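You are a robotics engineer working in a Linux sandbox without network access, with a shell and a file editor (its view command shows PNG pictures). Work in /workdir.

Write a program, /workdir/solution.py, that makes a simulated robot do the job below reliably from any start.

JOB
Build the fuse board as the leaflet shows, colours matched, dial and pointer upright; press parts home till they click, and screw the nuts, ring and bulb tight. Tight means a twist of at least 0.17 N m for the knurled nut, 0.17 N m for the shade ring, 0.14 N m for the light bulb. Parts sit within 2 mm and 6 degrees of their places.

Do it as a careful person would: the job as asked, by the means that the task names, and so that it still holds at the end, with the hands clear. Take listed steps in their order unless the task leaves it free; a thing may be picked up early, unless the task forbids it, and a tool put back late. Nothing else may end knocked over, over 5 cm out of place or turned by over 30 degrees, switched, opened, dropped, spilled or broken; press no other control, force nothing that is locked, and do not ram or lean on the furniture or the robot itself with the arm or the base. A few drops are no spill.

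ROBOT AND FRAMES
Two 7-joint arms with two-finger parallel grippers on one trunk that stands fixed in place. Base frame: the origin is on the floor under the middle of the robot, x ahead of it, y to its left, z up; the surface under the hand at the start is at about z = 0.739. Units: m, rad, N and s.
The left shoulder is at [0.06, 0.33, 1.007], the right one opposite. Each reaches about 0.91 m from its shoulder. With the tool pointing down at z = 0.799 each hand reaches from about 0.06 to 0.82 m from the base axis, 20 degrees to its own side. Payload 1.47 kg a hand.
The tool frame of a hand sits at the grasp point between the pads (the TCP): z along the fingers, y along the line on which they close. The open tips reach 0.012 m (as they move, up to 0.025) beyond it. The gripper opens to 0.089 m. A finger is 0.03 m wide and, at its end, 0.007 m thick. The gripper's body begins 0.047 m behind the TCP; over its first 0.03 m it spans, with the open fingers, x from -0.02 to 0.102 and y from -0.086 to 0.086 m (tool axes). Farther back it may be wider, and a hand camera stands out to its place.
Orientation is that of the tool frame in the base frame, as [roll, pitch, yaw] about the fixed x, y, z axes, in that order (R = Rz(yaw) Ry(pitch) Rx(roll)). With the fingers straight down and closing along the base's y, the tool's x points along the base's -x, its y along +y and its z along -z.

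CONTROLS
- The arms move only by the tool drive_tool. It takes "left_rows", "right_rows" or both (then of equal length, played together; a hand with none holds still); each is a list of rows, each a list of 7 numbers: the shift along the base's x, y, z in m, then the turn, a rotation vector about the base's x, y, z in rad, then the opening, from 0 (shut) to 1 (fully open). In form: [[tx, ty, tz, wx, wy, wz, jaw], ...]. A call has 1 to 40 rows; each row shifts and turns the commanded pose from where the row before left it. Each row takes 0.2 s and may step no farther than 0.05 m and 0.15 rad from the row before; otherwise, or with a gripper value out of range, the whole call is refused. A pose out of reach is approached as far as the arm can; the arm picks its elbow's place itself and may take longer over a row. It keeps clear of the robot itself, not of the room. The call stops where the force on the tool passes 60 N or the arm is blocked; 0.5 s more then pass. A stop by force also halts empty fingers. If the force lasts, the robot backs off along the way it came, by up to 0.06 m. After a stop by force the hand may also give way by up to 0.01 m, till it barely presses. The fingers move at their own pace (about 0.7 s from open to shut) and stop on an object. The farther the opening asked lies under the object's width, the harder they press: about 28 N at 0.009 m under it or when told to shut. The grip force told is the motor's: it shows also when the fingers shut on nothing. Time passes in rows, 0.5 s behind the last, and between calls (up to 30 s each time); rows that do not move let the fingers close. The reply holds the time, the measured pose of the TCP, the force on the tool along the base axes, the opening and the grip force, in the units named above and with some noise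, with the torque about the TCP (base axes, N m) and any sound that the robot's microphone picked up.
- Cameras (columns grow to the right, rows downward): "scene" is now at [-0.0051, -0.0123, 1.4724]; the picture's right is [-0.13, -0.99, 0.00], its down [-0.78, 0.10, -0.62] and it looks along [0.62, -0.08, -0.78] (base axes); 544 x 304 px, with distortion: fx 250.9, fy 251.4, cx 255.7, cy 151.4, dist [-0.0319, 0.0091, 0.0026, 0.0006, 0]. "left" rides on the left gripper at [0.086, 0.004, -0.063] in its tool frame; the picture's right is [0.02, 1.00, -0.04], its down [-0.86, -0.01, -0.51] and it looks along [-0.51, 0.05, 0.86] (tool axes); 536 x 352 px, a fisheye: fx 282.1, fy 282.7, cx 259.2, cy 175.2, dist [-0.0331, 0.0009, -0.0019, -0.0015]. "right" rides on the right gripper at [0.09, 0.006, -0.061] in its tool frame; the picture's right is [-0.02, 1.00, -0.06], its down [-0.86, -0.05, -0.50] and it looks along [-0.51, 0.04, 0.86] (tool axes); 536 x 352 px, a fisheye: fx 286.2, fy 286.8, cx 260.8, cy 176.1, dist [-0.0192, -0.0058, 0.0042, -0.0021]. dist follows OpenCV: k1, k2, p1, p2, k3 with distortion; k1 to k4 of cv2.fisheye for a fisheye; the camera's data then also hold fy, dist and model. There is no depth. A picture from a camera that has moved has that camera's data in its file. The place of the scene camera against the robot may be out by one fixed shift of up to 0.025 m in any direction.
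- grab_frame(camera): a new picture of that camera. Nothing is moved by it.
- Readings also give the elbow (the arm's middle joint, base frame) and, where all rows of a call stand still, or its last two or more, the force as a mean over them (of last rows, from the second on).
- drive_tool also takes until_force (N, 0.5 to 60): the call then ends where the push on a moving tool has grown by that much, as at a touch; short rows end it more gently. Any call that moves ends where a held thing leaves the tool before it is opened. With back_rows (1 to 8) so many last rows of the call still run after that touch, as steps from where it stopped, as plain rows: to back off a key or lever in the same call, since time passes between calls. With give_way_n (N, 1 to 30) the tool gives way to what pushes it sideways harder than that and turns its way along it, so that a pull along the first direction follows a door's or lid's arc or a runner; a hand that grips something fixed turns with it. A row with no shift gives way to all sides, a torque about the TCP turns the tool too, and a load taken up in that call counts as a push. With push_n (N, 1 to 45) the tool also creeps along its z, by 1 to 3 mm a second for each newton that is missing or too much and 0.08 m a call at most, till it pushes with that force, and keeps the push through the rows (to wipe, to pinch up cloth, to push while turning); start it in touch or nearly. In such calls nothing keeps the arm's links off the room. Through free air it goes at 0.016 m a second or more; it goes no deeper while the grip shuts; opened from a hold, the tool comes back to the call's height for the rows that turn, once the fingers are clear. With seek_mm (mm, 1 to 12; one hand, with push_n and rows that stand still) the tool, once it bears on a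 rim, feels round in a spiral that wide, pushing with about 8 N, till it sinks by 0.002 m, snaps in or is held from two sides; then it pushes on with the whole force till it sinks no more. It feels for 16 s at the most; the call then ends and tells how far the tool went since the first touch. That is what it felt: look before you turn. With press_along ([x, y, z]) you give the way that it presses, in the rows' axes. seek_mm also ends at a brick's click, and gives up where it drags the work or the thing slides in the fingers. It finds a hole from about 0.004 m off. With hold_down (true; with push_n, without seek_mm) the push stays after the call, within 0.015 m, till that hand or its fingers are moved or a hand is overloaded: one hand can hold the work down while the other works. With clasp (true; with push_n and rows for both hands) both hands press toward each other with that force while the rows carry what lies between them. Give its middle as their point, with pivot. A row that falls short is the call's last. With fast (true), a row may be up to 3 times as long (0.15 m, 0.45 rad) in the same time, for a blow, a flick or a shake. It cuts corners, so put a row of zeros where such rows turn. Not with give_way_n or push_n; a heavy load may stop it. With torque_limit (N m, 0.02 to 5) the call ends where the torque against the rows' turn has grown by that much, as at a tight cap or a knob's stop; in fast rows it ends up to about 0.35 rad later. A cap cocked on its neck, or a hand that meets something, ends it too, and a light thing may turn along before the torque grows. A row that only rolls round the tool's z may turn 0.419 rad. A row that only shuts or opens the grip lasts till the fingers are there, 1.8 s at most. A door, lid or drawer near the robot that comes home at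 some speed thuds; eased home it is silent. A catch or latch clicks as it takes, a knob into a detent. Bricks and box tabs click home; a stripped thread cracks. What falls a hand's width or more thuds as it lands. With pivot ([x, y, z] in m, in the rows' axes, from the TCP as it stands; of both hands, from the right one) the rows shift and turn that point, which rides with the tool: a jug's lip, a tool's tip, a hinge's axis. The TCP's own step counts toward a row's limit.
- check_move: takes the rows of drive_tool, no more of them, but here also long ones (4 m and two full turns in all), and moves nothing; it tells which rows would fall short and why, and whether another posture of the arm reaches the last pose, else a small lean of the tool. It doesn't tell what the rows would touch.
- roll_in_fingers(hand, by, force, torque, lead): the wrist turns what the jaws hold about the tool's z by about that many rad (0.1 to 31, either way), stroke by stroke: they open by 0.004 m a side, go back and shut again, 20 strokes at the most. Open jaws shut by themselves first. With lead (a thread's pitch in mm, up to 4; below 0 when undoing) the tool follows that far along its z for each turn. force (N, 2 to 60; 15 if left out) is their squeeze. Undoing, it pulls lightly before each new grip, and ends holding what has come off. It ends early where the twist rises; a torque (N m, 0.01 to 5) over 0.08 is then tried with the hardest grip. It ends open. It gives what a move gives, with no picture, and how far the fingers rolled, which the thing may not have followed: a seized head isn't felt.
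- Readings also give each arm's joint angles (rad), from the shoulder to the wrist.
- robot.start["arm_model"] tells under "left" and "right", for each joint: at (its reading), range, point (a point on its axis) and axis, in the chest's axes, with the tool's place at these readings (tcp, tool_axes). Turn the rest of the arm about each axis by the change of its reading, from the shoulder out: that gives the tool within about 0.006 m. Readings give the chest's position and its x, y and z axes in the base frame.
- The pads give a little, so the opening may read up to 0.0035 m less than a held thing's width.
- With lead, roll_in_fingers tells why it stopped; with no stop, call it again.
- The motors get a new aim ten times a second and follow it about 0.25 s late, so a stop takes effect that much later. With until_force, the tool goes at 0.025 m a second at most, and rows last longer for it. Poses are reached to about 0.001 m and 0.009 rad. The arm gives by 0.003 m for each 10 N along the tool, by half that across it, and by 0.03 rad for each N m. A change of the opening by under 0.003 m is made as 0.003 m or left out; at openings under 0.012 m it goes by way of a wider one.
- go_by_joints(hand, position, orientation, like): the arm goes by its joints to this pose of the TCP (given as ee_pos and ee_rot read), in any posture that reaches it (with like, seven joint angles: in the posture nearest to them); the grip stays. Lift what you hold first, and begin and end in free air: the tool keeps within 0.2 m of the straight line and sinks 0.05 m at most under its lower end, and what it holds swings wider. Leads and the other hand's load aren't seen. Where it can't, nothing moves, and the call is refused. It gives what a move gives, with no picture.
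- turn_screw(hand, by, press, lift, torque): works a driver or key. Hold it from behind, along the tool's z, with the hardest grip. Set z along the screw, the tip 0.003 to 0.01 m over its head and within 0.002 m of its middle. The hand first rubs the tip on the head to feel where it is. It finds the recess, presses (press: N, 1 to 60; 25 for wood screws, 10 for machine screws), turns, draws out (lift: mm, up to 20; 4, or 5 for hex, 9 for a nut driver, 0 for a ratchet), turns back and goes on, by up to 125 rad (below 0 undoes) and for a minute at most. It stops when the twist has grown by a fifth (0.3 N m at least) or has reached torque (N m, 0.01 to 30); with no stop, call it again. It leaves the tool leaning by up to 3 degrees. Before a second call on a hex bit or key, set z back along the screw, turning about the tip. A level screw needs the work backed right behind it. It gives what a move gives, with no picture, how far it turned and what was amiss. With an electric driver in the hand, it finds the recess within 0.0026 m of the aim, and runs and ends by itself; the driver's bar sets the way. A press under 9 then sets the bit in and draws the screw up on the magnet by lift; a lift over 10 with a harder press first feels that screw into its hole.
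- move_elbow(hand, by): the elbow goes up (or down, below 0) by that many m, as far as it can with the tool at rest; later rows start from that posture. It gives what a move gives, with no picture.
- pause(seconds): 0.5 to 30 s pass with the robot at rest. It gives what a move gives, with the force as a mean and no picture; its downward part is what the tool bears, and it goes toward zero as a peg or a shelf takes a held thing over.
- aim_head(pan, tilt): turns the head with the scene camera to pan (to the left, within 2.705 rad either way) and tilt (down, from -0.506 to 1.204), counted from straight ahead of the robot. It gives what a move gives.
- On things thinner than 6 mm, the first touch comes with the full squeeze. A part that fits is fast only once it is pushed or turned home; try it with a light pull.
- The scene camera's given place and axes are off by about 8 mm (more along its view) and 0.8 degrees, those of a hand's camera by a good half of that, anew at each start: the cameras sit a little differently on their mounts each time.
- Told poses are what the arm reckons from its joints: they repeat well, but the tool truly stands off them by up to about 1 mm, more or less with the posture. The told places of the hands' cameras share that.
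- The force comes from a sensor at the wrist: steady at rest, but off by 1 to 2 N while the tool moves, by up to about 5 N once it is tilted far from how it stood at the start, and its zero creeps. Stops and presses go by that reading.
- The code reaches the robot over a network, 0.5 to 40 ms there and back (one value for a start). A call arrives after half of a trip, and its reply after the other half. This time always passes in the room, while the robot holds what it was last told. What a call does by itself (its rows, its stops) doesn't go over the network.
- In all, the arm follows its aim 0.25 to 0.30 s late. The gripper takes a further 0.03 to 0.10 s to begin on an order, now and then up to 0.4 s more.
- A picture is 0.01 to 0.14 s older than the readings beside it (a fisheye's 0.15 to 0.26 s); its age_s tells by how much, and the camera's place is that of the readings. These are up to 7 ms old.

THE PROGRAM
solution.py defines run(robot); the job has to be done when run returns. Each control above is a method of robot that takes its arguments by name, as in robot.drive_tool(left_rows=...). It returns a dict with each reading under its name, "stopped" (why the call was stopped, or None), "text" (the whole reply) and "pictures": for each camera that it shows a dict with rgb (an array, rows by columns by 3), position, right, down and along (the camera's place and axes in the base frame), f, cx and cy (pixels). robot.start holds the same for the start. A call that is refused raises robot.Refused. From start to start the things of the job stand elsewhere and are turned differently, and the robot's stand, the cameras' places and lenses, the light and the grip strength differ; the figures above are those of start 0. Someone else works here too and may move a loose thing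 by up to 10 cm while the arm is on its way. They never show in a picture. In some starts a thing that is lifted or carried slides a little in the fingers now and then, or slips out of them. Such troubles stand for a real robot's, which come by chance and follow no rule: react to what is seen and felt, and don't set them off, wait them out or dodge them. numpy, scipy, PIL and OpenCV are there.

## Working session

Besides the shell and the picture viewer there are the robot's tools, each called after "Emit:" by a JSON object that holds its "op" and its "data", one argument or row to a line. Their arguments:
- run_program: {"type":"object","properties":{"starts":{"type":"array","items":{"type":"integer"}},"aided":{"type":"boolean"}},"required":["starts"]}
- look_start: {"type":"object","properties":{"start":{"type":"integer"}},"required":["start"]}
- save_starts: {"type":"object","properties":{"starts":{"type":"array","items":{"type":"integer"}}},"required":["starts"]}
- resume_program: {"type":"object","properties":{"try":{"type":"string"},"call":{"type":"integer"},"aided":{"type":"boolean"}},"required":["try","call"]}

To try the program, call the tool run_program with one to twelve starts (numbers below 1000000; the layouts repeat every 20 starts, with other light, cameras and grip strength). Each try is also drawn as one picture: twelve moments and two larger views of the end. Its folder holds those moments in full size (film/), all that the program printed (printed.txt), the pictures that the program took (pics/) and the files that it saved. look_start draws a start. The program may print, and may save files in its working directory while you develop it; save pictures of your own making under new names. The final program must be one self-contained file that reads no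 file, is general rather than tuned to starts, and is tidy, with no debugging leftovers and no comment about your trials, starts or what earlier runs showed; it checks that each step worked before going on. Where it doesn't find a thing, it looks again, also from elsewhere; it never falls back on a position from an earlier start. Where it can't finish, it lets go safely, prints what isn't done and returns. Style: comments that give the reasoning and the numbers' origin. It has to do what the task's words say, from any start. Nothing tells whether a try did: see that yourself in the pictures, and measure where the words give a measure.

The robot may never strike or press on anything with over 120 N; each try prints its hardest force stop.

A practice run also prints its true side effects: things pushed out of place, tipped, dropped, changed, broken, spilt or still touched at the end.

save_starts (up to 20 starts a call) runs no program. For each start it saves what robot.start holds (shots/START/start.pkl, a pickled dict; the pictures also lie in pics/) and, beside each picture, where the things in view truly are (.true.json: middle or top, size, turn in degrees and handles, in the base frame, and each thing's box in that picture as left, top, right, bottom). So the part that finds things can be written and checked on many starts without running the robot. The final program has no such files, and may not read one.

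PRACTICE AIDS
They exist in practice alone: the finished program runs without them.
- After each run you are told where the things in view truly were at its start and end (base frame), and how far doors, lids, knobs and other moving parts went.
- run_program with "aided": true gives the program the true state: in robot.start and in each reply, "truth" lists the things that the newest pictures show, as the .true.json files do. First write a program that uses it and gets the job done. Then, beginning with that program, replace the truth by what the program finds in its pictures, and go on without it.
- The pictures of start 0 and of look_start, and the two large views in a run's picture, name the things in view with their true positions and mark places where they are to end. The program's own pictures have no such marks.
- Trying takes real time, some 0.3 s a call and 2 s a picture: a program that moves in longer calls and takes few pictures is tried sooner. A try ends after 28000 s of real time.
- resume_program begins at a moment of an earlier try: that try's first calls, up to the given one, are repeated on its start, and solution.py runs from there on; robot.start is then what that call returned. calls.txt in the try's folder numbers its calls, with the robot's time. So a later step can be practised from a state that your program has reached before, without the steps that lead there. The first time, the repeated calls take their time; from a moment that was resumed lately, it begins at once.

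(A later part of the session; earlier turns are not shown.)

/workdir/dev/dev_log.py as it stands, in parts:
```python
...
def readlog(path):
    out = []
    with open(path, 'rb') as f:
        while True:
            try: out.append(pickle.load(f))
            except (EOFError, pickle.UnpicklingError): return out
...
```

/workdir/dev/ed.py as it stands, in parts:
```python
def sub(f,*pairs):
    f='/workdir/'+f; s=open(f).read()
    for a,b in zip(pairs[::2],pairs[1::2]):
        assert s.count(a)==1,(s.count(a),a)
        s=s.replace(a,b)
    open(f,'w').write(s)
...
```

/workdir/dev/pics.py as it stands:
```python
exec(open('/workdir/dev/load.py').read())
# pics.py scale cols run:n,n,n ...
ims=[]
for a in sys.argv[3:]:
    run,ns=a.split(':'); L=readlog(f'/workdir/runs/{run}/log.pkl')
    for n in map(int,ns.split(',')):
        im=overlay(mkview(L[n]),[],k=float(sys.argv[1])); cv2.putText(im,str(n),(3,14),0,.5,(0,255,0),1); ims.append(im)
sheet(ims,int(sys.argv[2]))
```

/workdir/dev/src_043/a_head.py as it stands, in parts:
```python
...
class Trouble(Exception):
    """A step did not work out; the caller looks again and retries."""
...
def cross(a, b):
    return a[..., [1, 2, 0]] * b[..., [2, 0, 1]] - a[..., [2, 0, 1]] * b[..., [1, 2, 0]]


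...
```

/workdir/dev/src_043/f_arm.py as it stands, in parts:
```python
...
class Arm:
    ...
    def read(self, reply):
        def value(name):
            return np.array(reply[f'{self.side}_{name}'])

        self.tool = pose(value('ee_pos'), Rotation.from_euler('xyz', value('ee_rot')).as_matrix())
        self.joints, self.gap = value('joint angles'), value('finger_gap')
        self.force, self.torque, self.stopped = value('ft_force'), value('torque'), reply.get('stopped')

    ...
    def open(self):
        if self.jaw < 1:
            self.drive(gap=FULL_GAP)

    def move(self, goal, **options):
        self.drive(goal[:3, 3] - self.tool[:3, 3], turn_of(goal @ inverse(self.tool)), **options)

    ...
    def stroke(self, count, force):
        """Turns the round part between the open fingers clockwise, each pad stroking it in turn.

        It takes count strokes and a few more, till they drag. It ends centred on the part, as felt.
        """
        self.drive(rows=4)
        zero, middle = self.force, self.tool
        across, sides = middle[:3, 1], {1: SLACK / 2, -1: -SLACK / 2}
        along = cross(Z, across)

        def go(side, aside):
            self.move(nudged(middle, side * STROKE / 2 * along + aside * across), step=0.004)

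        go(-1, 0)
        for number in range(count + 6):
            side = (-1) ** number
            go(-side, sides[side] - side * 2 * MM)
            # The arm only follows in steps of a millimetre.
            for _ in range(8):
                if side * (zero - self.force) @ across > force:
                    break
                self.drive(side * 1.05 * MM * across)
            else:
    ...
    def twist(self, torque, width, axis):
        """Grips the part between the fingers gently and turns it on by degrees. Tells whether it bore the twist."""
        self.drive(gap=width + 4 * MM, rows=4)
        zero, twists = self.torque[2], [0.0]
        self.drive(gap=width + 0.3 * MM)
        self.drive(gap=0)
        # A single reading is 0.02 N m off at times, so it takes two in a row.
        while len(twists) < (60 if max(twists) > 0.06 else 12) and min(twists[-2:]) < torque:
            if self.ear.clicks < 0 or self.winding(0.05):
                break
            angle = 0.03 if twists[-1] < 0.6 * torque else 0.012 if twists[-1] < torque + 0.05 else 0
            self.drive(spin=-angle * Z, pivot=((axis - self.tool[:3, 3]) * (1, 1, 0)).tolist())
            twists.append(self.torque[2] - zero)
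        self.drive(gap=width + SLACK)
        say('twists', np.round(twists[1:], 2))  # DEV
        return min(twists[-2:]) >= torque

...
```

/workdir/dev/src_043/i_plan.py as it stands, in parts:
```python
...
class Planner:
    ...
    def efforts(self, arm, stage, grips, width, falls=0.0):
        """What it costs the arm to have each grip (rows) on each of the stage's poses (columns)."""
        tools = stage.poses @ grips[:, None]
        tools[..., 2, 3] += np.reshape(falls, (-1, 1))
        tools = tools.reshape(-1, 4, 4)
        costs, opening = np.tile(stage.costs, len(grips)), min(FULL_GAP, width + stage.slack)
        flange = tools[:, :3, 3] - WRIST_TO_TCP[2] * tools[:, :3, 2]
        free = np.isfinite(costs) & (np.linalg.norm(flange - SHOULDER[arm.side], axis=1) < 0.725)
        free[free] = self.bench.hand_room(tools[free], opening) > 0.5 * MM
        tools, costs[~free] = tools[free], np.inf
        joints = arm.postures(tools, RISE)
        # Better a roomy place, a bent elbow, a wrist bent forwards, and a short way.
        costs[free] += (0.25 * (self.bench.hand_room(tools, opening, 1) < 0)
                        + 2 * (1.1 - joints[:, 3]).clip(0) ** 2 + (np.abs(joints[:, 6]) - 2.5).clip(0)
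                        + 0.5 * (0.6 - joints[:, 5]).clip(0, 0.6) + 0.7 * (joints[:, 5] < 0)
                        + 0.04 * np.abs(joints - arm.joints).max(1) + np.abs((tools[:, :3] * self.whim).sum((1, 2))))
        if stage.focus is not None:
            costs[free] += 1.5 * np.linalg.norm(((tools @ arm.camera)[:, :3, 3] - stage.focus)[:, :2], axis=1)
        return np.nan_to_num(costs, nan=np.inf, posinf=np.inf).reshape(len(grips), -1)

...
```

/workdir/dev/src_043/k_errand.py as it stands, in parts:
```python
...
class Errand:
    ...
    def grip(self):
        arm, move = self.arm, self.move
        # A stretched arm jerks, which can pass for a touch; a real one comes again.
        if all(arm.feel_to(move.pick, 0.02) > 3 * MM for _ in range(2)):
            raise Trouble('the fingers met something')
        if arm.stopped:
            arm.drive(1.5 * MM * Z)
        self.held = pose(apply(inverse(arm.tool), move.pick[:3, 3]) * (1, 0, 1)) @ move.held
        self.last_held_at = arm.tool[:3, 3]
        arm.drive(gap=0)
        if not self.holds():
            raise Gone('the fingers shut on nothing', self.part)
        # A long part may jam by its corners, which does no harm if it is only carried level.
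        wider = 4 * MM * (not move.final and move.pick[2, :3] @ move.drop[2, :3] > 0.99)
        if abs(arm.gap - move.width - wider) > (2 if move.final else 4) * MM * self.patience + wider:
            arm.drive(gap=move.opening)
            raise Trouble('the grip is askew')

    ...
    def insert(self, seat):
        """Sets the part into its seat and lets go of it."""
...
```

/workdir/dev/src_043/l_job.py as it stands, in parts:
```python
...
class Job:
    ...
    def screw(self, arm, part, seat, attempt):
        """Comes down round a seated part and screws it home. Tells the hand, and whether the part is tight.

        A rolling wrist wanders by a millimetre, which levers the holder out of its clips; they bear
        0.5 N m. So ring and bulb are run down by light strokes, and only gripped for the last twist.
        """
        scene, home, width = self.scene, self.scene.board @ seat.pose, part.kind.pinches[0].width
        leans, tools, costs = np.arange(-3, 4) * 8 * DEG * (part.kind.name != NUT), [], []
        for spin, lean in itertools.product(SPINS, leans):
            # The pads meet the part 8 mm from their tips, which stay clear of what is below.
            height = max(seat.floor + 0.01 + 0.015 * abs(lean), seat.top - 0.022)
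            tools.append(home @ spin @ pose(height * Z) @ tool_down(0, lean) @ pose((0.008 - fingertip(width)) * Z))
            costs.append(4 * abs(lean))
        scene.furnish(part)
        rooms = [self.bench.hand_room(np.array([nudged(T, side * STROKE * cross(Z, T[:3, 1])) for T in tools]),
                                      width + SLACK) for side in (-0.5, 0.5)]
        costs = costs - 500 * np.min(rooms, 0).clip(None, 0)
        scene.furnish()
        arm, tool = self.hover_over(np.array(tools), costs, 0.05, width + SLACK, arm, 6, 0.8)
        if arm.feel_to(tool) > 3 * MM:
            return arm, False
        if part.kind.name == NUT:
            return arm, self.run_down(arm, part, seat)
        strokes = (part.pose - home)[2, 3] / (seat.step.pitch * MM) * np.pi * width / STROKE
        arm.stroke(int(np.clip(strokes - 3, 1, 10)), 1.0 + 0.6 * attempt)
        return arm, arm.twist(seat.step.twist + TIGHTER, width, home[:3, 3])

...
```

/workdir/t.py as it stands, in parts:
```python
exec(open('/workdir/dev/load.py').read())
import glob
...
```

View /workdir/runs/043_start96/film.png

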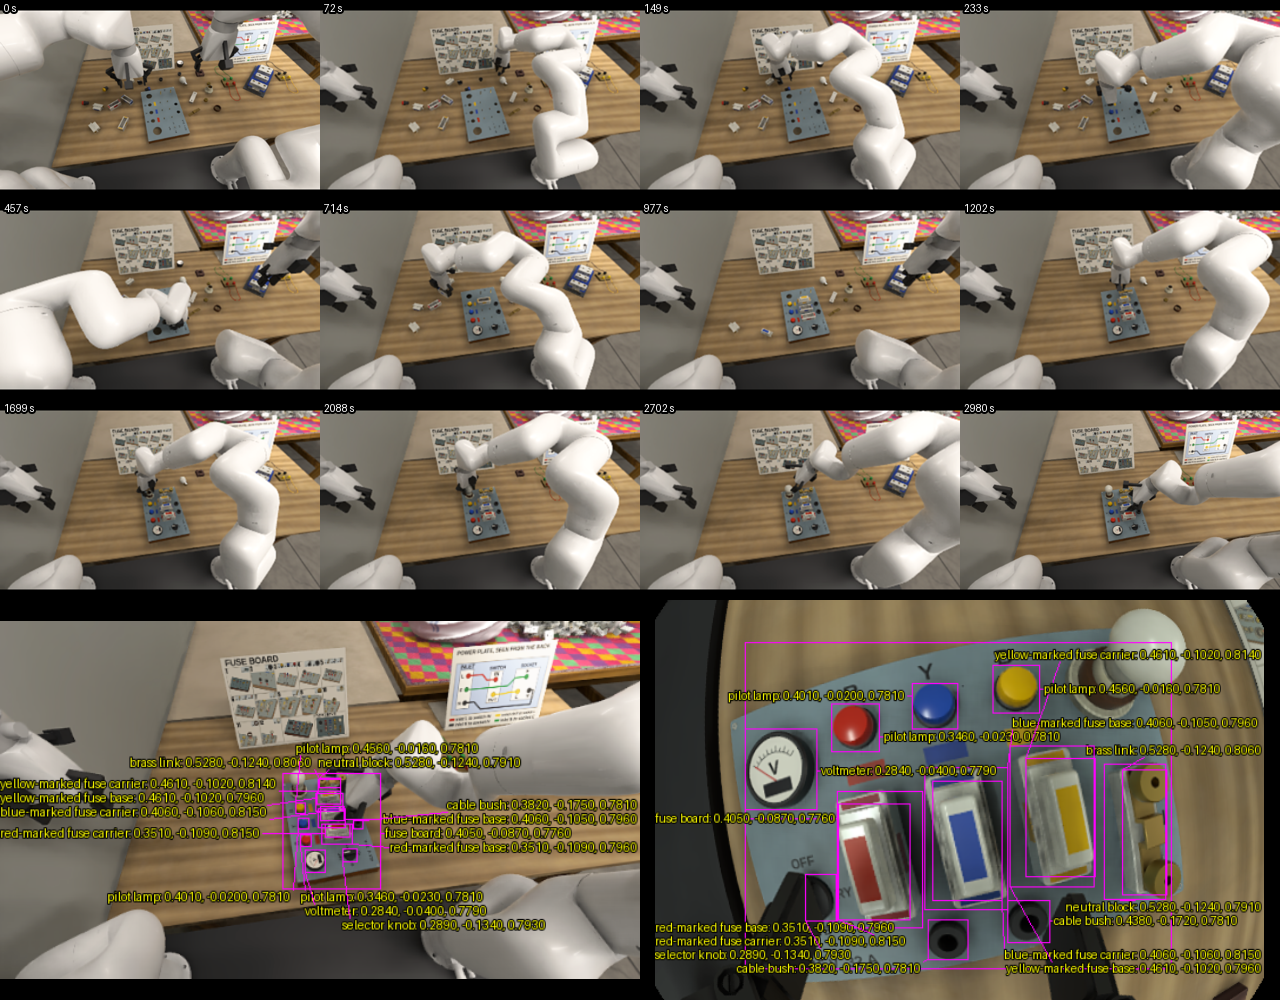

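```bash
cd /workdir && awk '$1+0>1895 && $1+0<1922 || $1+0>1982 && $1+0<1996 || $1+0>2333 && $1+0<2342 || $1+0>2945 && $1+0<2965' runs/043_start96/printed.txt | cut -c1-150
```

```text
1896.6 r drive d=[-18.3, -12.2, 0.0] [508.3, -19.4, 866.0] F [3.3, -1.3, 0.4] g56.8 
1897.4 r drive d=[2.2, -3.3, 0.0] [508.7, -21.0, 865.8] F [0.4, 1.0, 1.1] g56.0 
1898.6 r drive d=[5.2, -7.5, 0.5] [514.3, -29.2, 866.9] F [0.7, 1.0, 1.1] g56.0 
1899.3 r drive d=[0.6, -0.9, 0.0] [513.9, -30.0, 866.9] F [0.5, 0.8, 0.8] g56.0 
1900.3 r drive d=[0.6, -0.9, 0.0] [514.8, -30.0, 866.6] F [-1.9, 2.3, 1.0] g56.4 
1902.1 r drive d=[18.3, 12.2, 0.0] [533.1, -18.2, 866.3] F [-1.8, 2.3, -0.6] g56.4 
1902.9 r drive d=[-2.2, 3.3, -0.0] [532.0, -15.6, 867.3] F [0.5, 1.2, 0.6] g56.0 
1904.1 r drive d=[-4.6, 6.5, -1.0] [527.1, -8.7, 866.1] F [0.6, 0.8, 0.7] g56.0 
1904.9 r drive d=[-0.6, 0.9, -0.0] [526.3, -7.8, 866.4] F [0.8, 0.5, 0.7] g56.0 
1905.7 r drive d=[-0.6, 0.9, -0.0] [526.1, -7.5, 866.4] F [1.8, -0.8, 0.7] g56.4 
1907.5 r drive d=[-18.3, -12.2, 0.0] [508.0, -19.7, 865.7] F [2.2, -0.6, 0.2] g56.4 
1908.3 r drive d=[2.2, -3.3, 0.0] [509.1, -21.7, 865.8] F [0.5, 1.1, 0.9] g56.0 
1909.5 r drive d=[4.8, -6.9, 0.5] [514.5, -29.6, 866.9] F [0.4, 1.0, 0.6] g56.0 
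1910.2 r drive d=[0.6, -0.9, 0.0] [514.6, -29.6, 866.9] F [0.5, 1.0, 0.7] g56.0 
1911.0 r drive d=[0.6, -0.9, 0.0] [515.0, -30.0, 866.9] F [-1.3, 2.6, 0.5] g56.4 
1912.8 r drive d=[18.3, 12.2, 0.0] [533.2, -18.4, 866.2] F [-2.0, 1.9, 1.0] g56.4 
1913.8 r drive d=[-2.2, 3.3, -0.0] [532.2, -15.7, 866.2] F [0.4, 0.7, 0.4] g56.0 
1915.0 r drive d=[-4.8, 6.5, 0.1] [527.0, -9.0, 866.4] F [0.2, 0.8, 0.7] g56.0 
1915.7 r drive d=[-0.6, 0.9, -0.0] [526.1, -8.0, 866.5] F [0.5, 0.5, 0.7] g56.0 
1916.5 r drive d=[-0.6, 0.9, -0.0] [526.1, -8.1, 866.5] F [0.3, 0.6, 0.7] g56.0 
1917.3 r drive d=[-0.6, 0.9, -0.0] [525.8, -7.7, 866.4] F [1.9, -1.4, 0.6] g56.4 
1919.1 r drive d=[-18.3, -12.2, 0.0] [506.7, -18.0, 866.4] F [0.6, 0.5, 0.5] g56.0  heard: pop
1919.9 r drive d=[2.2, -3.3, 0.0] [508.9, -21.6, 866.4] F [0.3, 0.6, 0.9] g56.0 
1920.8 r drive d=[11.2, 3.5, -0.1] [520.0, -18.4, 866.0] F [0.2, 0.8, 0.8] g56.0 
1982.9 r drive d=[-9.2, -6.0, 0.0] [512.0, -25.0, 866.7] F [0.0, 0.9, 0.4] g57.2 
1983.7 r drive d=[1.6, -2.8, -0.2] [512.6, -27.4, 866.5] F [0.0, 0.7, 0.7] g57.2 
1984.4 r drive d=[0.6, -0.9, -0.0] [513.8, -28.6, 866.7] F [0.2, 1.1, 0.4] g57.2 
1985.2 r drive d=[0.6, -0.9, -0.0] [514.6, -29.6, 866.7] F [0.7, 1.0, 0.8] g57.2 
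1986.0 r drive d=[0.6, -0.9, -0.0] [514.5, -29.4, 866.7] F [0.6, 1.0, 0.7] g57.2 
1986.8 r drive d=[0.6, -0.9, -0.0] [514.8, -29.9, 866.6] F [-0.4, 2.0, 0.8] g57.2 
1987.6 r drive d=[0.6, -0.9, -0.0] [515.1, -30.5, 866.2] F [-0.5, 4.3, -0.1] g57.6 
1989.4 r drive d=[18.4, 12.0, 0.0] [532.2, -19.1, 865.8] F [-4.3, 2.3, 0.5] g57.6 
1990.3 r drive d=[-2.2, 3.4, 0.0] [532.9, -17.3, 866.8] F [0.2, 0.8, 0.4] g57.2 
1991.5 r drive d=[-5.3, 8.3, -0.3] [527.2, -8.3, 866.0] F [0.6, 0.8, 0.7] g57.2 
1992.3 r drive d=[-0.6, 0.9, 0.0] [526.6, -7.5, 865.8] F [0.8, -0.1, 0.3] g57.2 
1993.1 r drive d=[-0.6, 0.9, 0.0] [526.4, -7.3, 865.8] F [1.9, -1.1, 0.1] g57.6 
1994.9 r drive d=[-18.4, -12.0, 0.0] [507.4, -18.0, 865.9] F [0.9, 0.8, 0.5] g57.2  heard: pop
1995.7 r drive d=[2.2, -3.4, -0.0] [509.2, -21.7, 865.7] F [0.5, 1.2, 0.8] g57.2 
2334.2 r drive d=[0.0, 0.0, 0.0] [521.8, -19.1, 866.5] F [0.4, 1.3, 0.7] g57.2 
2335.3 r drive d=[-9.2, -6.0, 0.0] [511.9, -24.5, 866.8] F [0.4, 1.1, 0.6] g57.2 
2336.3 r drive d=[2.9, -4.0, -0.3] [514.8, -28.8, 865.8] F [0.3, 1.1, 0.9] g57.2 
2337.1 r drive d=[0.6, -0.9, -0.0] [515.3, -29.8, 865.9] F [0.3, 1.2, 0.9] g57.2 
2337.9 r drive d=[0.6, -0.9, -0.0] [515.8, -29.7, 865.9] F [-1.0, 1.6, 1.0] g57.2 
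2338.7 r drive d=[0.6, -0.9, -0.0] [516.2, -30.1, 865.8] F [-1.2, 2.8, 0.6] g57.6 
2339.5 r drive d=[0.6, -0.9, -0.0] [516.4, -30.3, 865.7] F [-2.4, 4.1, 0.8] g57.6 
2341.3 r drive d=[18.4, 12.1, 0.0] [535.8, -20.3, 866.1] F [0.2, 0.9, 0.3] g57.2  heard: pop
2945.8 r drive d=[-0.6, 0.9, -0.0] [524.1, -8.1, 865.7] F [1.9, -1.2, 0.6] g57.6 
2947.6 r drive d=[-18.3, -12.1, 0.0] [506.8, -19.6, 866.1] F [4.7, -0.7, 0.6] g57.6 
2948.3 r drive d=[2.2, -3.3, 0.0] [506.0, -22.4, 865.2] F [0.4, 0.8, 0.5] g57.2 
2949.1 r drive d=[12.9, 2.6, 0.3] [519.5, -19.8, 865.3] F [0.8, 0.9, 0.7] g57.2 
2949.9 r drive d=[-0.6, 0.0, 0.2] [519.3, -19.6, 865.7] F [0.7, 0.9, 0.4] g57.2 
2951.5 r drive d=[0.0, 0.0, 0.0] [519.3, -19.6, 865.7] F [0.6, 0.8, 0.2] g49.2 
2952.5 r drive d=[0.0, 0.0, 0.0] [519.3, -19.6, 865.7] F [0.7, 0.6, 0.4] g45.2 
2954.0 r drive d=[0.0, 0.0, 0.0] [519.3, -19.7, 865.9] F [0.7, 0.8, 0.4] g44.4 
2954.8 r drive pivot=[0.0014103117668421428, 0.0009263013715384745, -0.0] d=[0.0, 0.0, 0.0] [519.3, -19.7, 865.9] F [1.4, 0.0, 0.4] g44.4 
2955.6 r drive pivot=[0.0014103117668421428, 0.0009263013715384745, -0.0] d=[0.0, 0.0, 0.0] [519.3, -19.6, 865.9] F [1.4, -0.2, 0.5] g44.4 
2956.6 r drive d=[0.0, 0.0, 0.0] [519.3, -19.7, 865.9] F [0.5, 0.9, 0.6] g56.8 
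2958.0 r drive d=[0.0, 0.0, 68.0] [518.8, -19.7, 934.4] F [0.8, 1.2, 0.4] g57.2 
2959.2 r drive d=[0.0, 0.0, 0.0] [518.8, -19.7, 934.4] F [0.6, 1.1, 0.5] g88.8 
2960.0 r drive d=[0.0, 0.0, 0.0] [518.8, -19.7, 934.4] F [0.6, 1.2, 0.3] g88.8 
2964.2 r go_by [520.8, -18.3, 956.2] F [0.7, 1.2, 0.7] g88.8 
```

```bash
cd /workdir && cat > /tmp/e6.py <<'E'
import sys; sys.path.insert(0,'/workdir/dev')
from ed import *
sub('src/f_arm.py',
 """        It takes count strokes and a few more, till they drag. It ends centred on the part, as felt.
""", """        It takes count strokes and a few more, till they drag; with no count the pads only touch.
        It ends centred on the part, as felt.
""",
 "        along = cross(Z, across)\n", "        along = cross(Z, across) * (count > 0)\n",
 "for number in range(count + 6):", "for number in range(count + 6 if count else 2):",
 """            angle = 0.03 if twists[-1] < 0.6 * torque else 0.012 if twists[-1] < torque + 0.05 else 0
""", """            # Against the thread's end, each 0.01 rad adds 0.3 N m.
            easy = len(twists) > 2 and twists[-1] < 0.6 * torque
            angle = 0.03 if easy else 0.012 if twists[-1] < torque + 0.05 else 0
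""",
 "> 0.06 else 12)", "> 0.06 else 13)")
sub('src/l_job.py',
 """        arm.stroke(int(np.clip(strokes - 3, 1, 10)), 1.0 + 0.6 * attempt)
""", """        # Strokes that skid on a part which is already home shake the holder loose, too.
        arm.stroke(int(np.clip(strokes - 3, 1, 10)) if strokes > 1.2 or attempt > 1 else 0, 1.0 + 0.6 * attempt)
""")
E
python3 /tmp/e6.py; awk '$1+0>465 && $1+0<640 {f=1} $1+0>=640 {f=0} f' runs/043_start96/printed.txt | grep -v "picture\|found\|go_by\|d=\[0.0, 0.0, 0.0\]" | cut -c1-190 | head -60
```

```text
 465.6 l drive d=[-0.0, 0.5, 0.2] [290.1, -134.2, 880.6] F [-0.3, -0.6, -0.2] g0.0 
 468.2 l drive until_force=4 d=[-0.0, -0.6, -45.7] [290.4, -134.6, 834.6] F [0.0, -0.5, -0.1] g0.0 
 469.7 l drive until_force=4 d=[-0.3, -0.2, -9.8] [289.5, -135.3, 829.9] F [-0.4, -0.3, -0.2] g0.0 stopped in row 5 (left hand): FORCE
    heading 0.1
 470.7 l drive d=[-1.2, 2.4, -6.0] [289.4, -135.3, 829.8] F [-0.2, 0.1, 9.4] g0.0 
 471.7 l drive d=[-1.1, 2.6, -6.0] [289.6, -134.9, 829.6] F [-1.4, -0.9, 19.3] g0.0 
 472.7 l drive d=[-1.7, 2.1, -6.0] [289.7, -134.8, 828.6] F [-0.5, -1.2, 26.9] g0.0  heard: snap
 473.7 l drive d=[2.9, -6.4, 14.9] [289.7, -135.1, 828.7] F [0.0, -1.2, 2.9] g0.0 
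 474.5 l drive d=[0.5, -1.0, 1.7] [289.5, -135.1, 828.7] F [-0.4, -0.3, 0.5] g0.0 
 475.6 l drive until_force=4 d=[0.6, 0.3, -3.9] [289.6, -135.1, 828.7] F [-0.3, -0.2, 0.1] g0.0 stopped in row 2 (left hand): FORCE
    PRESS selector knob lean 0 touch 1.1 end -0.1 0
 476.8 l drive d=[0.0, 0.0, 51.6] [289.2, -135.4, 880.4] F [-0.4, -0.5, -0.4] g0.0 
    fastened selector knob None
    @ call 327
    ===== voltmeter
    plan 0.99 right lean 15>15 w53.8 o65.8 True [ 0.2813 -0.0412  0.8071] None
    confirm voltmeter 0.89 [0.95 0.84 0.99] rivals [('0.89', 0), ('0.55', 179), ('0.47', 90)] moved [1. 0.] 
    plan 0.95 right lean 15>15 w53.8 o65.8 True [ 0.2813 -0.0412  0.8071] None
 488.2 r drive d=[0.9, 0.0, 0.3] [819.2, -281.8, 867.0] F [0.2, 0.2, 0.1] g65.6 
 491.2 r drive until_force=4 d=[-0.1, 0.2, -59.8] [818.9, -281.5, 807.4] F [0.0, 0.0, 0.4] g65.6 
 493.5 r drive until_force=4 d=[0.2, -0.1, -20.2] [819.0, -281.6, 796.6] F [-0.1, 0.1, 0.5] g65.6 stopped in row 9 (right hand): FORCE
 494.6 r drive until_force=4 d=[0.1, 0.0, -9.4] [818.9, -281.5, 796.3] F [0.0, -0.2, -0.1] g65.6 stopped in row 3 (right hand): FORCE
voltmeter: the fingers met something; trying again
 497.4 r drive d=[0.0, 0.0, 80.0] [819.2, -281.7, 876.0] F [0.0, -0.1, 0.1] g65.6 
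    @ call 340
    ===== voltmeter
    plan 0.95 right lean 15>15 w53.8 o65.8 True [ 0.2813 -0.0412  0.8071] None
    confirm voltmeter 0.88 [0.94 0.84 0.99] rivals [('0.88', 0), ('0.54', 179), ('0.48', 77)] moved [-0.3 -0. ] 
    plan 0.94 right lean 15>15 w53.8 o65.8 True [ 0.2813 -0.0412  0.8071] None
 501.8 r drive d=[-0.4, -0.2, -0.0] [819.2, -281.5, 867.3] F [0.2, -0.2, 0.2] g65.6 
 505.0 r drive until_force=4 d=[-0.4, -0.1, -60.1] [819.1, -281.5, 808.0] F [0.5, -0.3, 0.5] g65.6 
 507.5 r drive until_force=4 d=[-0.3, -0.1, -20.8] [819.1, -281.6, 794.7] F [0.3, 0.3, 0.3] g65.6 stopped in row 9 (right hand): FORCE
 508.5 r drive until_force=4 d=[-0.3, -0.0, -7.5] [819.4, -281.5, 794.8] F [-0.2, -0.5, 0.5] g65.6 stopped in row 2 (right hand): FORCE
voltmeter: the fingers met something; trying again
 510.0 r drive d=[0.0, 0.0, 80.0] [818.6, -281.5, 874.9] F [-0.3, -0.3, 0.3] g65.6 
    @ call 349
    ===== voltmeter
    plan 1.14 right lean 15>15 w53.8 o65.8 True [ 0.2813 -0.0412  0.8071] None
    confirm voltmeter 0.88 [0.95 0.83 0.99] rivals [('0.88', 0), ('0.57', 179), ('0.48', 77)] moved [0.1 0.1] 
    plan 1.14 right lean 15>15 w53.8 o65.8 True [ 0.2813 -0.0412  0.8071] None
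 513.9 r drive d=[0.1, 0.0, 0.1] [818.9, -281.6, 867.2] F [0.3, -0.3, 0.2] g65.6 
 517.1 r drive until_force=4 d=[0.0, 0.0, -60.0] [818.6, -281.6, 807.2] F [-0.1, 0.2, 0.3] g65.6 
 519.7 r drive until_force=4 d=[0.3, 0.0, -20.0] [819.4, -281.8, 794.8] F [0.0, -0.1, 0.3] g65.6 stopped in row 10 (right hand): FORCE
 520.7 r drive until_force=4 d=[-0.5, 0.2, -7.6] [819.7, -281.7, 794.9] F [0.3, -0.2, 0.3] g65.6 stopped in row 2 (right hand): FORCE
voltmeter: the fingers met something; trying again
 522.1 r drive d=[0.0, 0.0, 80.0] [818.5, -281.3, 874.3] F [0.3, -0.3, -0.3] g65.6 
    @ call 358
    ===== voltmeter
    plan 1.09 right lean 15>15 w53.8 o65.8 True [ 0.2813 -0.0412  0.8071] None
    confirm voltmeter 0.87 [0.94 0.81 0.99] rivals [('0.87', 0), ('0.56', 179), ('0.49', 77)] moved [ 0.3 -0.2] 
    plan 1.09 right lean 15>15 w53.8 o65.8 True [ 0.2813 -0.0412  0.8071] None
 526.8 r drive d=[0.3, -0.4, -0.1] [819.6, -281.8, 866.8] F [0.2, 0.1, 0.0] g65.6 
 529.8 r drive until_force=4 d=[-0.4, 0.0, -59.6] [819.4, -282.1, 807.1] F [0.1, -0.3, 0.2] g65.6 
 532.3 r drive until_force=4 d=[-0.2, 0.3, -19.9] [819.6, -281.7, 794.4] F [0.2, -0.3, 0.0] g65.6 stopped in row 10 (right hand): FORCE
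 533.4 r drive until_force=4 d=[-0.4, -0.1, -7.2] [819.6, -281.8, 794.2] F [-0.6, -0.7, 0.3] g65.6 stopped in row 3 (right hand): FORCE
voltmeter: the fingers met something; trying again
 535.0 r drive d=[0.0, 0.0, 80.0] [819.2, -281.6, 873.9] F [0.0, 0.2, 0.2] g65.6 
    @ call 367
    ===== voltmeter
    plan 1.54 right lean 15>15 w53.8 o65.8 True [ 0.282  -0.0416  0.8071] None
```

```bash
cd /workdir && awk '$1+0>534 && $1+0<640 {f=1} $1+0>=640 {f=0} f' runs/043_start96/printed.txt | grep -v "found\|go_by\|d=\[0.0, 0.0, 0.0\].*g88" | cut -c1-190 | sed -n 14,40p; grep -B3 -m1 "confirm voltmeter" runs/043_start96/printed.txt | cut -c1-100
```

```text
    plan 1.54 right lean 15>15 w53.8 o65.8 True [ 0.282  -0.0416  0.8071] None
    picture 53 real 570 cpu 61
    confirm voltmeter 0.87 [0.94 0.82 0.99] rivals [('0.87', 0), ('0.51', 179), ('0.44', 77)] moved [1.5 0.7] 
    plan 1.50 right lean 15>15 w53.8 o65.8 True [ 0.282  -0.0416  0.8071] None
 612.7 r drive d=[1.7, 0.9, 0.2] [818.8, -282.4, 867.2] F [0.1, -0.3, -0.1] g65.6 
 615.9 r drive until_force=4 d=[0.2, 0.2, -60.0] [818.9, -281.6, 807.0] F [0.0, 0.0, 0.1] g65.6 
 618.4 r drive until_force=4 d=[0.1, -0.6, -19.8] [819.1, -283.3, 787.7] F [0.1, -0.2, -0.3] g65.6 
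 620.0 r drive d=[0.0, 0.0, 0.0] [819.1, -283.0, 788.0] F [0.2, 0.2, 0.0] g53.6 
 620.8 r drive d=[0.0, 0.0, 0.0] [819.1, -283.0, 788.0] F [0.2, 0.1, -0.1] g53.6 
    picture 54 real 576 cpu 61
    in hand [0.92 0.77 0.35 0.37 0.23] px 0.8 
 622.4 r drive d=[0.0, 0.0, 80.0] [818.5, -282.9, 867.3] F [-0.4, 0.0, -0.1] g53.6 
 626.0 r drive d=[0.0, 0.0, 0.0] [282.1, -41.4, 887.0] F [0.1, 0.1, -0.3] g53.6 
    picture 55 real 581 cpu 61
    in hand [0.92 0.77 0.39 0.28 0.26] px 0.2 
    board moved [-0.6  0.6] 0.02 agree 0.82
 627.2 r drive d=[-0.6, 0.4, -47.4] [281.7, -41.4, 839.8] F [0.4, 0.1, -0.4] g53.6 
 628.0 r drive d=[-0.2, 0.4, -0.2] [281.3, -40.5, 839.4] F [0.5, -0.1, -0.6] g53.6 
 628.8 r drive d=[0.2, -0.5, 0.2] [281.5, -41.0, 839.6] F [0.2, -0.2, 0.0] g53.6 
 630.0 r drive until_force=4 d=[-0.0, 0.0, -8.0] [281.5, -41.1, 831.4] F [0.2, 0.1, -0.5] g53.6 
 632.0 r drive until_force=4 d=[-0.0, 0.1, -23.8] [281.9, -41.1, 821.7] F [0.2, 0.8, -0.3] g53.6 stopped in row 7 (right hand): FORCE
    insert left 14.1 of 19.9
 633.1 r drive d=[0.0, 0.0, 0.0] [282.0, -40.7, 821.5] F [0.2, 1.2, -0.7] g53.6 
 634.1 r drive d=[0.0, 0.0, 0.0] [281.8, -41.1, 822.2] F [0.4, 0.1, 0.1] g59.6 
 635.3 r drive d=[0.0, 0.0, 47.1] [281.4, -41.2, 868.9] F [0.7, -0.3, -0.7] g59.6 
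    picture 56 real 591 cpu 62
    board moved [0.2 0.2] 0.03 agree 0.80
 485.7 r go_by [818.3, -280.5, 867.2] F [-0.1, 0.7, 0.4] g88.8 
 486.5 r drive d=[0.0, 0.0, 0.0] [818.2, -281.6, 866.9] F [0.0, -0.1, 0.2] g88.8 
    picture 39 real 463 cpu 33
    confirm voltmeter 0.89 [0.95 0.84 0.99] rivals [('0.89', 0), ('0.55', 179), ('0.47', 90)] moved 
```

```bash
cd /workdir && python3 dev/pics.py 1.1 2 043_start96:39,54; cat > /tmp/t7.py <<'E'
exec(open('/workdir/dev/replay.py').read())
for c,k,rep in readlog(f'/workdir/runs/043_start96/tape.pkl'):
    if isinstance(rep,dict) and 'clock' in rep and (493<rep['clock']<494 or 618<rep['clock']<619):
        print(Rotation.from_euler('xyz',rep['right_ee_rot']).as_matrix(), rep['right_joint angles'])
E
python3 /tmp/t7.py; sed -n 1,125p src/e_bench.py
```

```text
[[ 0.9299 -0.2662  0.2539]
 [-0.2564 -0.9639 -0.0717]
 [ 0.2638  0.0015 -0.9646]] [0.093, 1.091, -0.01, 0.93, -0.11, 0.874, 0.419]
[[ 0.9661 -0.0037  0.258 ]
 [-0.0029 -1.     -0.0034]
 [ 0.258   0.0025 -0.9661]] [0.054, 1.089, 0.023, 0.962, -0.054, 0.831, 0.096]


# ---------------------------------------------------------------------------------------------
# The room that the arms have: a height map of the bench, the wall on its left, the other arm.

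CELL = 2.5 * MM
MAP_CORNER, MAP_SIZE = np.array([0.1, -0.85]), (420, 680)
TALLEST = 0.30      # the leaflet

# Balls that hold the left arm's links, as (x, y, z, radius) in the frames of the elbow, the wrist
# and the tool; measured in the head's pictures. The right arm is their mirror image.
ELBOW_BALLS = np.array([(0, 0, 0, 0.065), (0, 0.08, 0, 0.065), (-0.07, 0.08, 0.02, 0.07),
                        (-0.078, 0.03, 0.11, 0.06), (-0.078, 0, 0.2, 0.05), (-0.078, -0.02, 0.28, 0.06)])
WRIST_BALLS = np.array([(0, -0.02, 0, 0.06), (0, 0.05, -0.03, 0.06), (-0.06, 0.035, -0.03, 0.06),
                        (-0.076, 0, 0.02, 0.05), (-0.076, 0, 0.07, 0.045)])
HAND_BALLS = np.array([(0, 0, -0.1, 0.075), (0.075, 0, -0.07, 0.045), (0, 0, -0.02, 0.06)])
# In the base frame: the arms' feet, the beam that bears them, and the head's post.
TRUNK_BALLS = np.array([(0.06, y, z, 0.085) for y in (-0.33, 0.33) for z in (0.8, 0.9, 1.0)]
                       + [(0.02, y, 0.68, 0.14) for y in (-0.2, -0.1, 0, 0.1, 0.2)]
                       + [(-0.03, 0, z, 0.12) for z in (0.8, 0.9, 1.0, 1.1, 1.2, 1.3, 1.45)])


def disc(radius):
    return cv2.getStructuringElement(cv2.MORPH_ELLIPSE, (2 * radius + 1, 2 * radius + 1))


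def carried(frames, points):
    """The points as each of a stack of frames carries them."""
    return points @ frames[:, :3, :3].transpose(0, 2, 1) + frames[:, None, :3, 3]


def finger_points(gap):
    # Sections of a finger: distance from its tip, thickness, half width (mm).
    sections = ((0, 7, 15), (8, 9, 15), (16, 11, 15), (27, 14, 15), (42, 22, 16), (58, 33, 18), (75, 42, 20))
    return np.array([(x * half * MM, side * (gap / 2 + y * MM), fingertip(gap) - back * MM)
                     for back, thickness, half in sections for y in (0, thickness)
                     for x in (-1, -0.5, 0, 0.5, 1) for side in (-1, 1)])


# Points 8 mm inside the gripper's body and its camera.
BODY_POINTS = np.vstack([0.051 * circle(16) + z * Z for z in (-0.085, -0.11, -0.135, -0.16)]
                        + list(itertools.product((0.055, 0.075, 0.096), (-0.015, 0.015), (-0.055, -0.1))))


def arm_balls(side, joints):
    """Centres (for each posture) and radii of the arm's balls; the hand's three come last."""
    frames, mirror = link_frames(side, joints), (1, 1 if side == 'left' else -1, 1)
    balls = (ELBOW_BALLS, WRIST_BALLS, HAND_BALLS)
    return (np.concatenate([carried(T, b[:, :3] * mirror) for T, b in zip(frames, balls)], 1),
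            np.vstack(balls)[:, 3])


class Bench:
    def __init__(self):
        self.top = 0.739        # as the task tells it, till it is measured
        self.wall = None        # normal and offset
        self.wood = {}          # the wood's tones in each camera
        self.clear = np.full(MAP_SIZE, TALLEST, 'f4')       # the least height seen through
        self.maps = None

    def places(self, cells, height=0.0):
        return np.insert(MAP_CORNER + cells * CELL, 2, self.top + height, axis=-1)

    def cells(self, points):
        return ((points[..., :2] - MAP_CORNER) / CELL).round().astype('i4').clip(0, np.subtract(MAP_SIZE, 1))

    def grid(self, stride, height=0.0):
        return self.places(np.moveaxis(np.indices(MAP_SIZE)[:, ::stride, ::stride], 0, -1), height)

    def learn_wood(self, views):
        """Most of the bench before the robot is bare, and wood is warmer than what lies on it."""
        near = self.grid(3)
        near = near[(np.abs(near[..., :2] - (0.45, -0.05)) < (0.12, 0.4)).all(2)]
        for side in {view.side for view in views}:
            tones = np.vstack([sample(v.tones, v.project(near))[v.shows(v.project(near))]
                               for v in views if v.side == side])
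            warmth = tones[:, 0] + tones[:, 1]
            wood = np.median(tones[warmth > np.median(warmth)], 0)
            for _ in range(3):
                wood = np.median(tones[np.linalg.norm((tones - wood)[:, :2], axis=1) < 0.12], 0)
            self.wood[side] = wood

    def bare(self, view):
        """The pixels that show bare wood: its hue, no edge, and part of a large patch."""
        hue = np.linalg.norm((view.tones - self.wood[view.side])[..., :2], axis=2)
        slope = np.sqrt(sum(cv2.Sobel(view.tones, -1, i, 1 - i) ** 2 for i in (0, 1)).sum(2)) / 8
        mask = ((cv2.blur(hue, (3, 3)) < 0.11) & (slope < 0.055) & (view.valid > 0)).astype('u1')
        _, labels, stats, _ = cv2.connectedComponentsWithStats(cv2.morphologyEx(mask, cv2.MORPH_OPEN, disc(2)))
        return ((labels > 0) & (stats[labels, cv2.CC_STAT_AREA] > 400)).astype('u1')

    def carve(self, view):
        """Where bare wood shows through a place, nothing stands that high."""
        bare = self.bare(view)
        for height in (0, 0.015, 0.03, 0.045, 0.06, 0.08):
            cells = np.argwhere(self.clear > height + MM)
            cells = cells[np.abs(cells - self.cells(view.eye)).max(1) < 0.6 / CELL]
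            seen = sample(bare, view.project(self.places(cells, height))) > 0
            self.clear[tuple(cells[seen].T)] = height

    def find_wall(self):
        """The wall runs along the wood's left edge, some 2 cm beyond it."""
        wood = cv2.morphologyEx((self.clear == 0).astype('u1'), cv2.MORPH_OPEN, disc(4))
        rows = np.flatnonzero(wood.any(1))[::2]
        edge = self.places(np.c_[rows, MAP_SIZE[1] - 1 - wood[rows, ::-1].argmax(1)])
        normals = circle(720)[130:231]
        offsets = normals @ edge.T
        beyond = offsets[:, None, :] - offsets[:, :, None]
        support = (np.exp(-(beyond / (5 * MM)) ** 2) - 2 * (beyond > 12 * MM)).sum(2)
        i, j = np.unravel_index(support.argmax(), support.shape)
        self.wall = normals[i], max(offsets[i, j], normals[i] @ SHOULDER['left'] + 0.1) + 0.015

    def stamp(self, things):
        heights = np.zeros(MAP_SIZE, 'f4')
        pieces = [apply(T, corners) for shape, T in things for corners in shape.corners]
        for points in sorted(pieces, key=lambda p: p[:, 2].max()):
            outline = cv2.convexHull(self.cells(points)[:, ::-1].astype('i4'))
            cv2.fillConvexPoly(heights, outline, points[:, 2].max() - self.top)
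        return heights

    def vacate(self, things):
        self.clear[cv2.dilate(self.stamp(things), disc(5)) > 0] = 0

    def block(self, things, height):
        self.clear[self.stamp(things) > 0] = height
```

View /workdir/v/a.png

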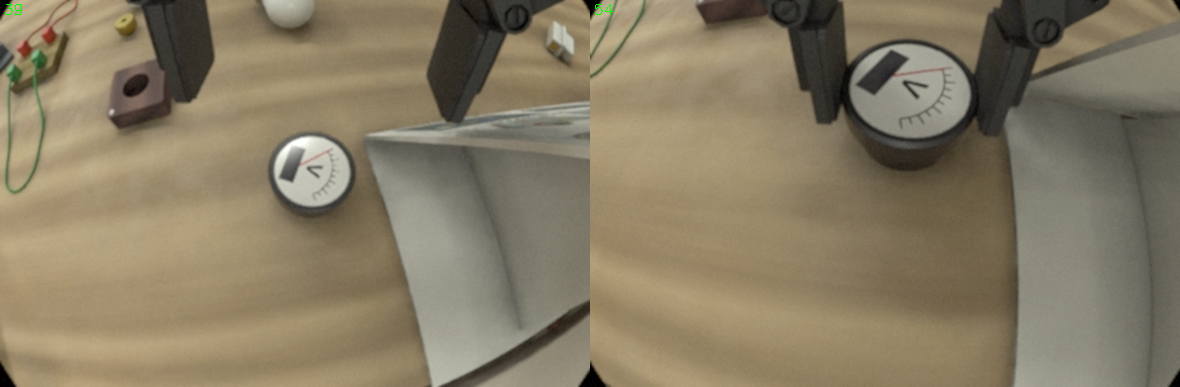

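```bash
cd /workdir && cat > /tmp/e7.py <<'E'
import sys; sys.path.insert(0,'/workdir/dev')
from ed import *
sub('src/e_bench.py', "        self.maps = None\n", "        self.bumps = []         # tool poses on the way to which the hand met something\n        self.maps = None\n")
sub('src/k_errand.py', """            raise Trouble('the fingers met something')""", """            self.scene.bench.bumps.append(move.pick)
            raise Trouble('the hand met something')""")
sub('src/i_plan.py', """        if stage.focus is not None:
            costs[free] += 1.5""", """        for bump in self.bench.bumps:
            costs[free] += np.abs((tools - bump) * (1, 1, 1, 15)).max((1, 2)) < 0.2
        if stage.focus is not None:
            costs[free] += 1.5""")
E
python3 /tmp/e7.py; awk '/===== light bulb/{f=1} f' runs/043_start93/printed.txt | grep -E "^    (plan|SWEEP|confirm|found light|picture|insert|set down|in hand)|trying|heard|FORCE|left the" | cut -c1-170 | sed 's/real.*//' | head -70
```

```text
    plan 1.93 right lean 12>12 w42.7 o54.7 False [ 0.3938 -0.0701  0.7728] None
    picture 100 
    confirm light bulb 0.86 [0.98 0.77 0.99] rivals [('0.86', 78), ('0.40', 0)] moved [-0.3 -0.6] 
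    plan 1.90 right lean 12>12 w42.7 o54.7 False [ 0.3938 -0.0701  0.7728] None
1771.0 r drive d=[0.0, 0.0, 80.0] [778.8, -158.2, 853.2] F [0.0, 0.6, 0.2] g22.4 stopped in row 4 (right hand): the held thing left the tool
    picture 101 
    picture 102 
    found light bulb [ 0.9053 -0.1151  0.7362] 0.69 tilt 78
light bulb: it slipped out of the fingers; trying again
    picture 103 
    confirm light bulb 0.66 [0.99 0.65 0.71] rivals [('0.65', 78), ('0.35', 0)] moved [-0. -1.] 
    picture 104 
    confirm light bulb 0.69 [0.98 0.67 0.75] rivals [('0.69', 78), ('0.51', 0)] moved [-0.2  0.6] 
    picture 105 
    SWEEP [9.6593 2.5882 0.    ] lean 30
    picture 106 
    picture 107 
    found light bulb [ 0.906  -0.1138  0.7362] 0.65 tilt 78
light bulb: it had to be pushed into the open; trying again
    picture 108 
    confirm light bulb 0.65 [0.98 0.62 0.71] rivals [('0.64', 78), ('0.35', 0)] moved [ 0.9 -1.6] 
    picture 109 
    confirm light bulb 0.67 [0.98 0.67 0.71] rivals [('0.67', 78), ('0.50', 0)] moved [0.3 0.5] 
    picture 110 
    SWEEP [-2.5882  9.6593  0.    ] lean 45
1842.5 r drive until_force=4 d=[-2.6, 9.7, 0.0] [897.1, -143.3, 778.3] F [0.2, 0.9, -0.1] g0.0 stopped in row 3 (right hand): FORCE
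    picture 111 
    picture 112 
    found light bulb [ 0.9058 -0.1028  0.7362] 0.59 tilt 78
light bulb: it had to be pushed into the open; trying again
    picture 113 
    confirm light bulb 0.65 [0.99 0.68 0.65] rivals [('0.65', 78), ('0.36', 0)] moved [-0.1 -0.1] 
    picture 114 
    confirm light bulb 0.65 [0.99 0.7  0.65] rivals [('0.66', 78), ('0.44', 0)] moved [0.3 0.6] 
    picture 115 
    SWEEP [-2.5882  9.6593  0.    ] lean 45
    picture 116 
    picture 117 
    found light bulb [ 0.9053 -0.0992  0.7362] 0.79 tilt 78
light bulb: it had to be pushed into the open; trying again
    picture 118 
    picture 119 
    picture 120 
    picture 121 
    picture 122 
    picture 123 
    picture 124 
    picture 125 
    picture 126 
    picture 127 
    picture 128 
    picture 129 
    found light bulb [ 0.9045 -0.1002  0.7362] 0.71 tilt 78
    picture 130 
    confirm light bulb 0.75 [0.99 0.69 0.85] rivals [('0.74', 78), ('0.35', 0)] moved [ 1.  -0.8] 
    picture 131 
    confirm light bulb 0.76 [0.97 0.69 0.87] rivals [('0.76', 78), ('0.38', 0)] moved [-0.4 -0.2] 
    picture 132 
    SWEEP [ 0. 10.  0.] lean 45
    picture 133 
    picture 134 
    found light bulb [ 0.9062 -0.0906  0.7362] 0.82 tilt 78
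light bulb: it had to be pushed into the open; trying again
    plan 9.06 right lean -41>-41 w42.7 o89.0 False [ 0.385  -0.0963  0.7708] None
    picture 135 
    confirm light bulb 0.72 [0.96 0.74 0.75] rivals [('0.68', 78), ('0.37', 0)] moved [ 1.4 -0.2] 
    plan 9.03 right lean -41>-41 w42.7 o89.0 False [ 0.385  -0.0963  0.7708] None
1999.4 r drive until_force=4 d=[0.3, 0.7, -59.7] [880.1, -104.9, 814.2] F [0.2, 0.7, -0.5] g88.8 stopped in row 9 (right hand): FORCE
2017.7 r drive until_force=4 d=[-0.3, 0.6, -11.7] [385.5, -95.5, 771.0] F [0.2, 0.5, 0.8] g41.6 stopped in row 6 (right hand): FORCE
    set down at 0.2
```

```bash
cd /workdir && python3 dev/pics.py 0.8 3 043_start93:100,103,113,131,135,137; awk '$1+0>1995 && $1+0<2012' runs/043_start93/printed.txt | cut -c1-170
```

```text
1995.8 r drive d=[0.0, 0.0, 0.0] [878.3, -104.5, 851.5] F [-0.6, 1.2, 1.0] g88.8 
1997.0 r drive d=[1.6, -0.6, -0.7] [879.6, -105.8, 850.5] F [0.0, 0.8, 0.4] g88.8 
1999.4 r drive until_force=4 d=[0.3, 0.7, -59.7] [880.1, -104.9, 814.2] F [0.2, 0.7, -0.5] g88.8 stopped in row 9 (right hand): FORCE
2000.9 r drive until_force=4 d=[-0.2, -0.2, -23.4] [880.0, -104.8, 792.1] F [0.5, 0.7, -0.1] g88.8 
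2003.7 r drive until_force=4 d=[-0.1, -0.3, -21.3] [879.9, -104.8, 772.0] F [0.1, 0.8, 0.1] g88.8 
2005.3 r drive d=[0.0, 0.0, 0.0] [879.9, -104.7, 772.0] F [0.2, 0.8, 0.0] g41.6 
2006.8 r drive d=[0.0, 0.0, 80.0] [880.3, -104.8, 851.7] F [0.3, 0.6, -0.1] g41.6 
2008.4 r go_by [880.1, -104.9, 880.1] F [0.2, 0.9, 0.0] g41.6 
```

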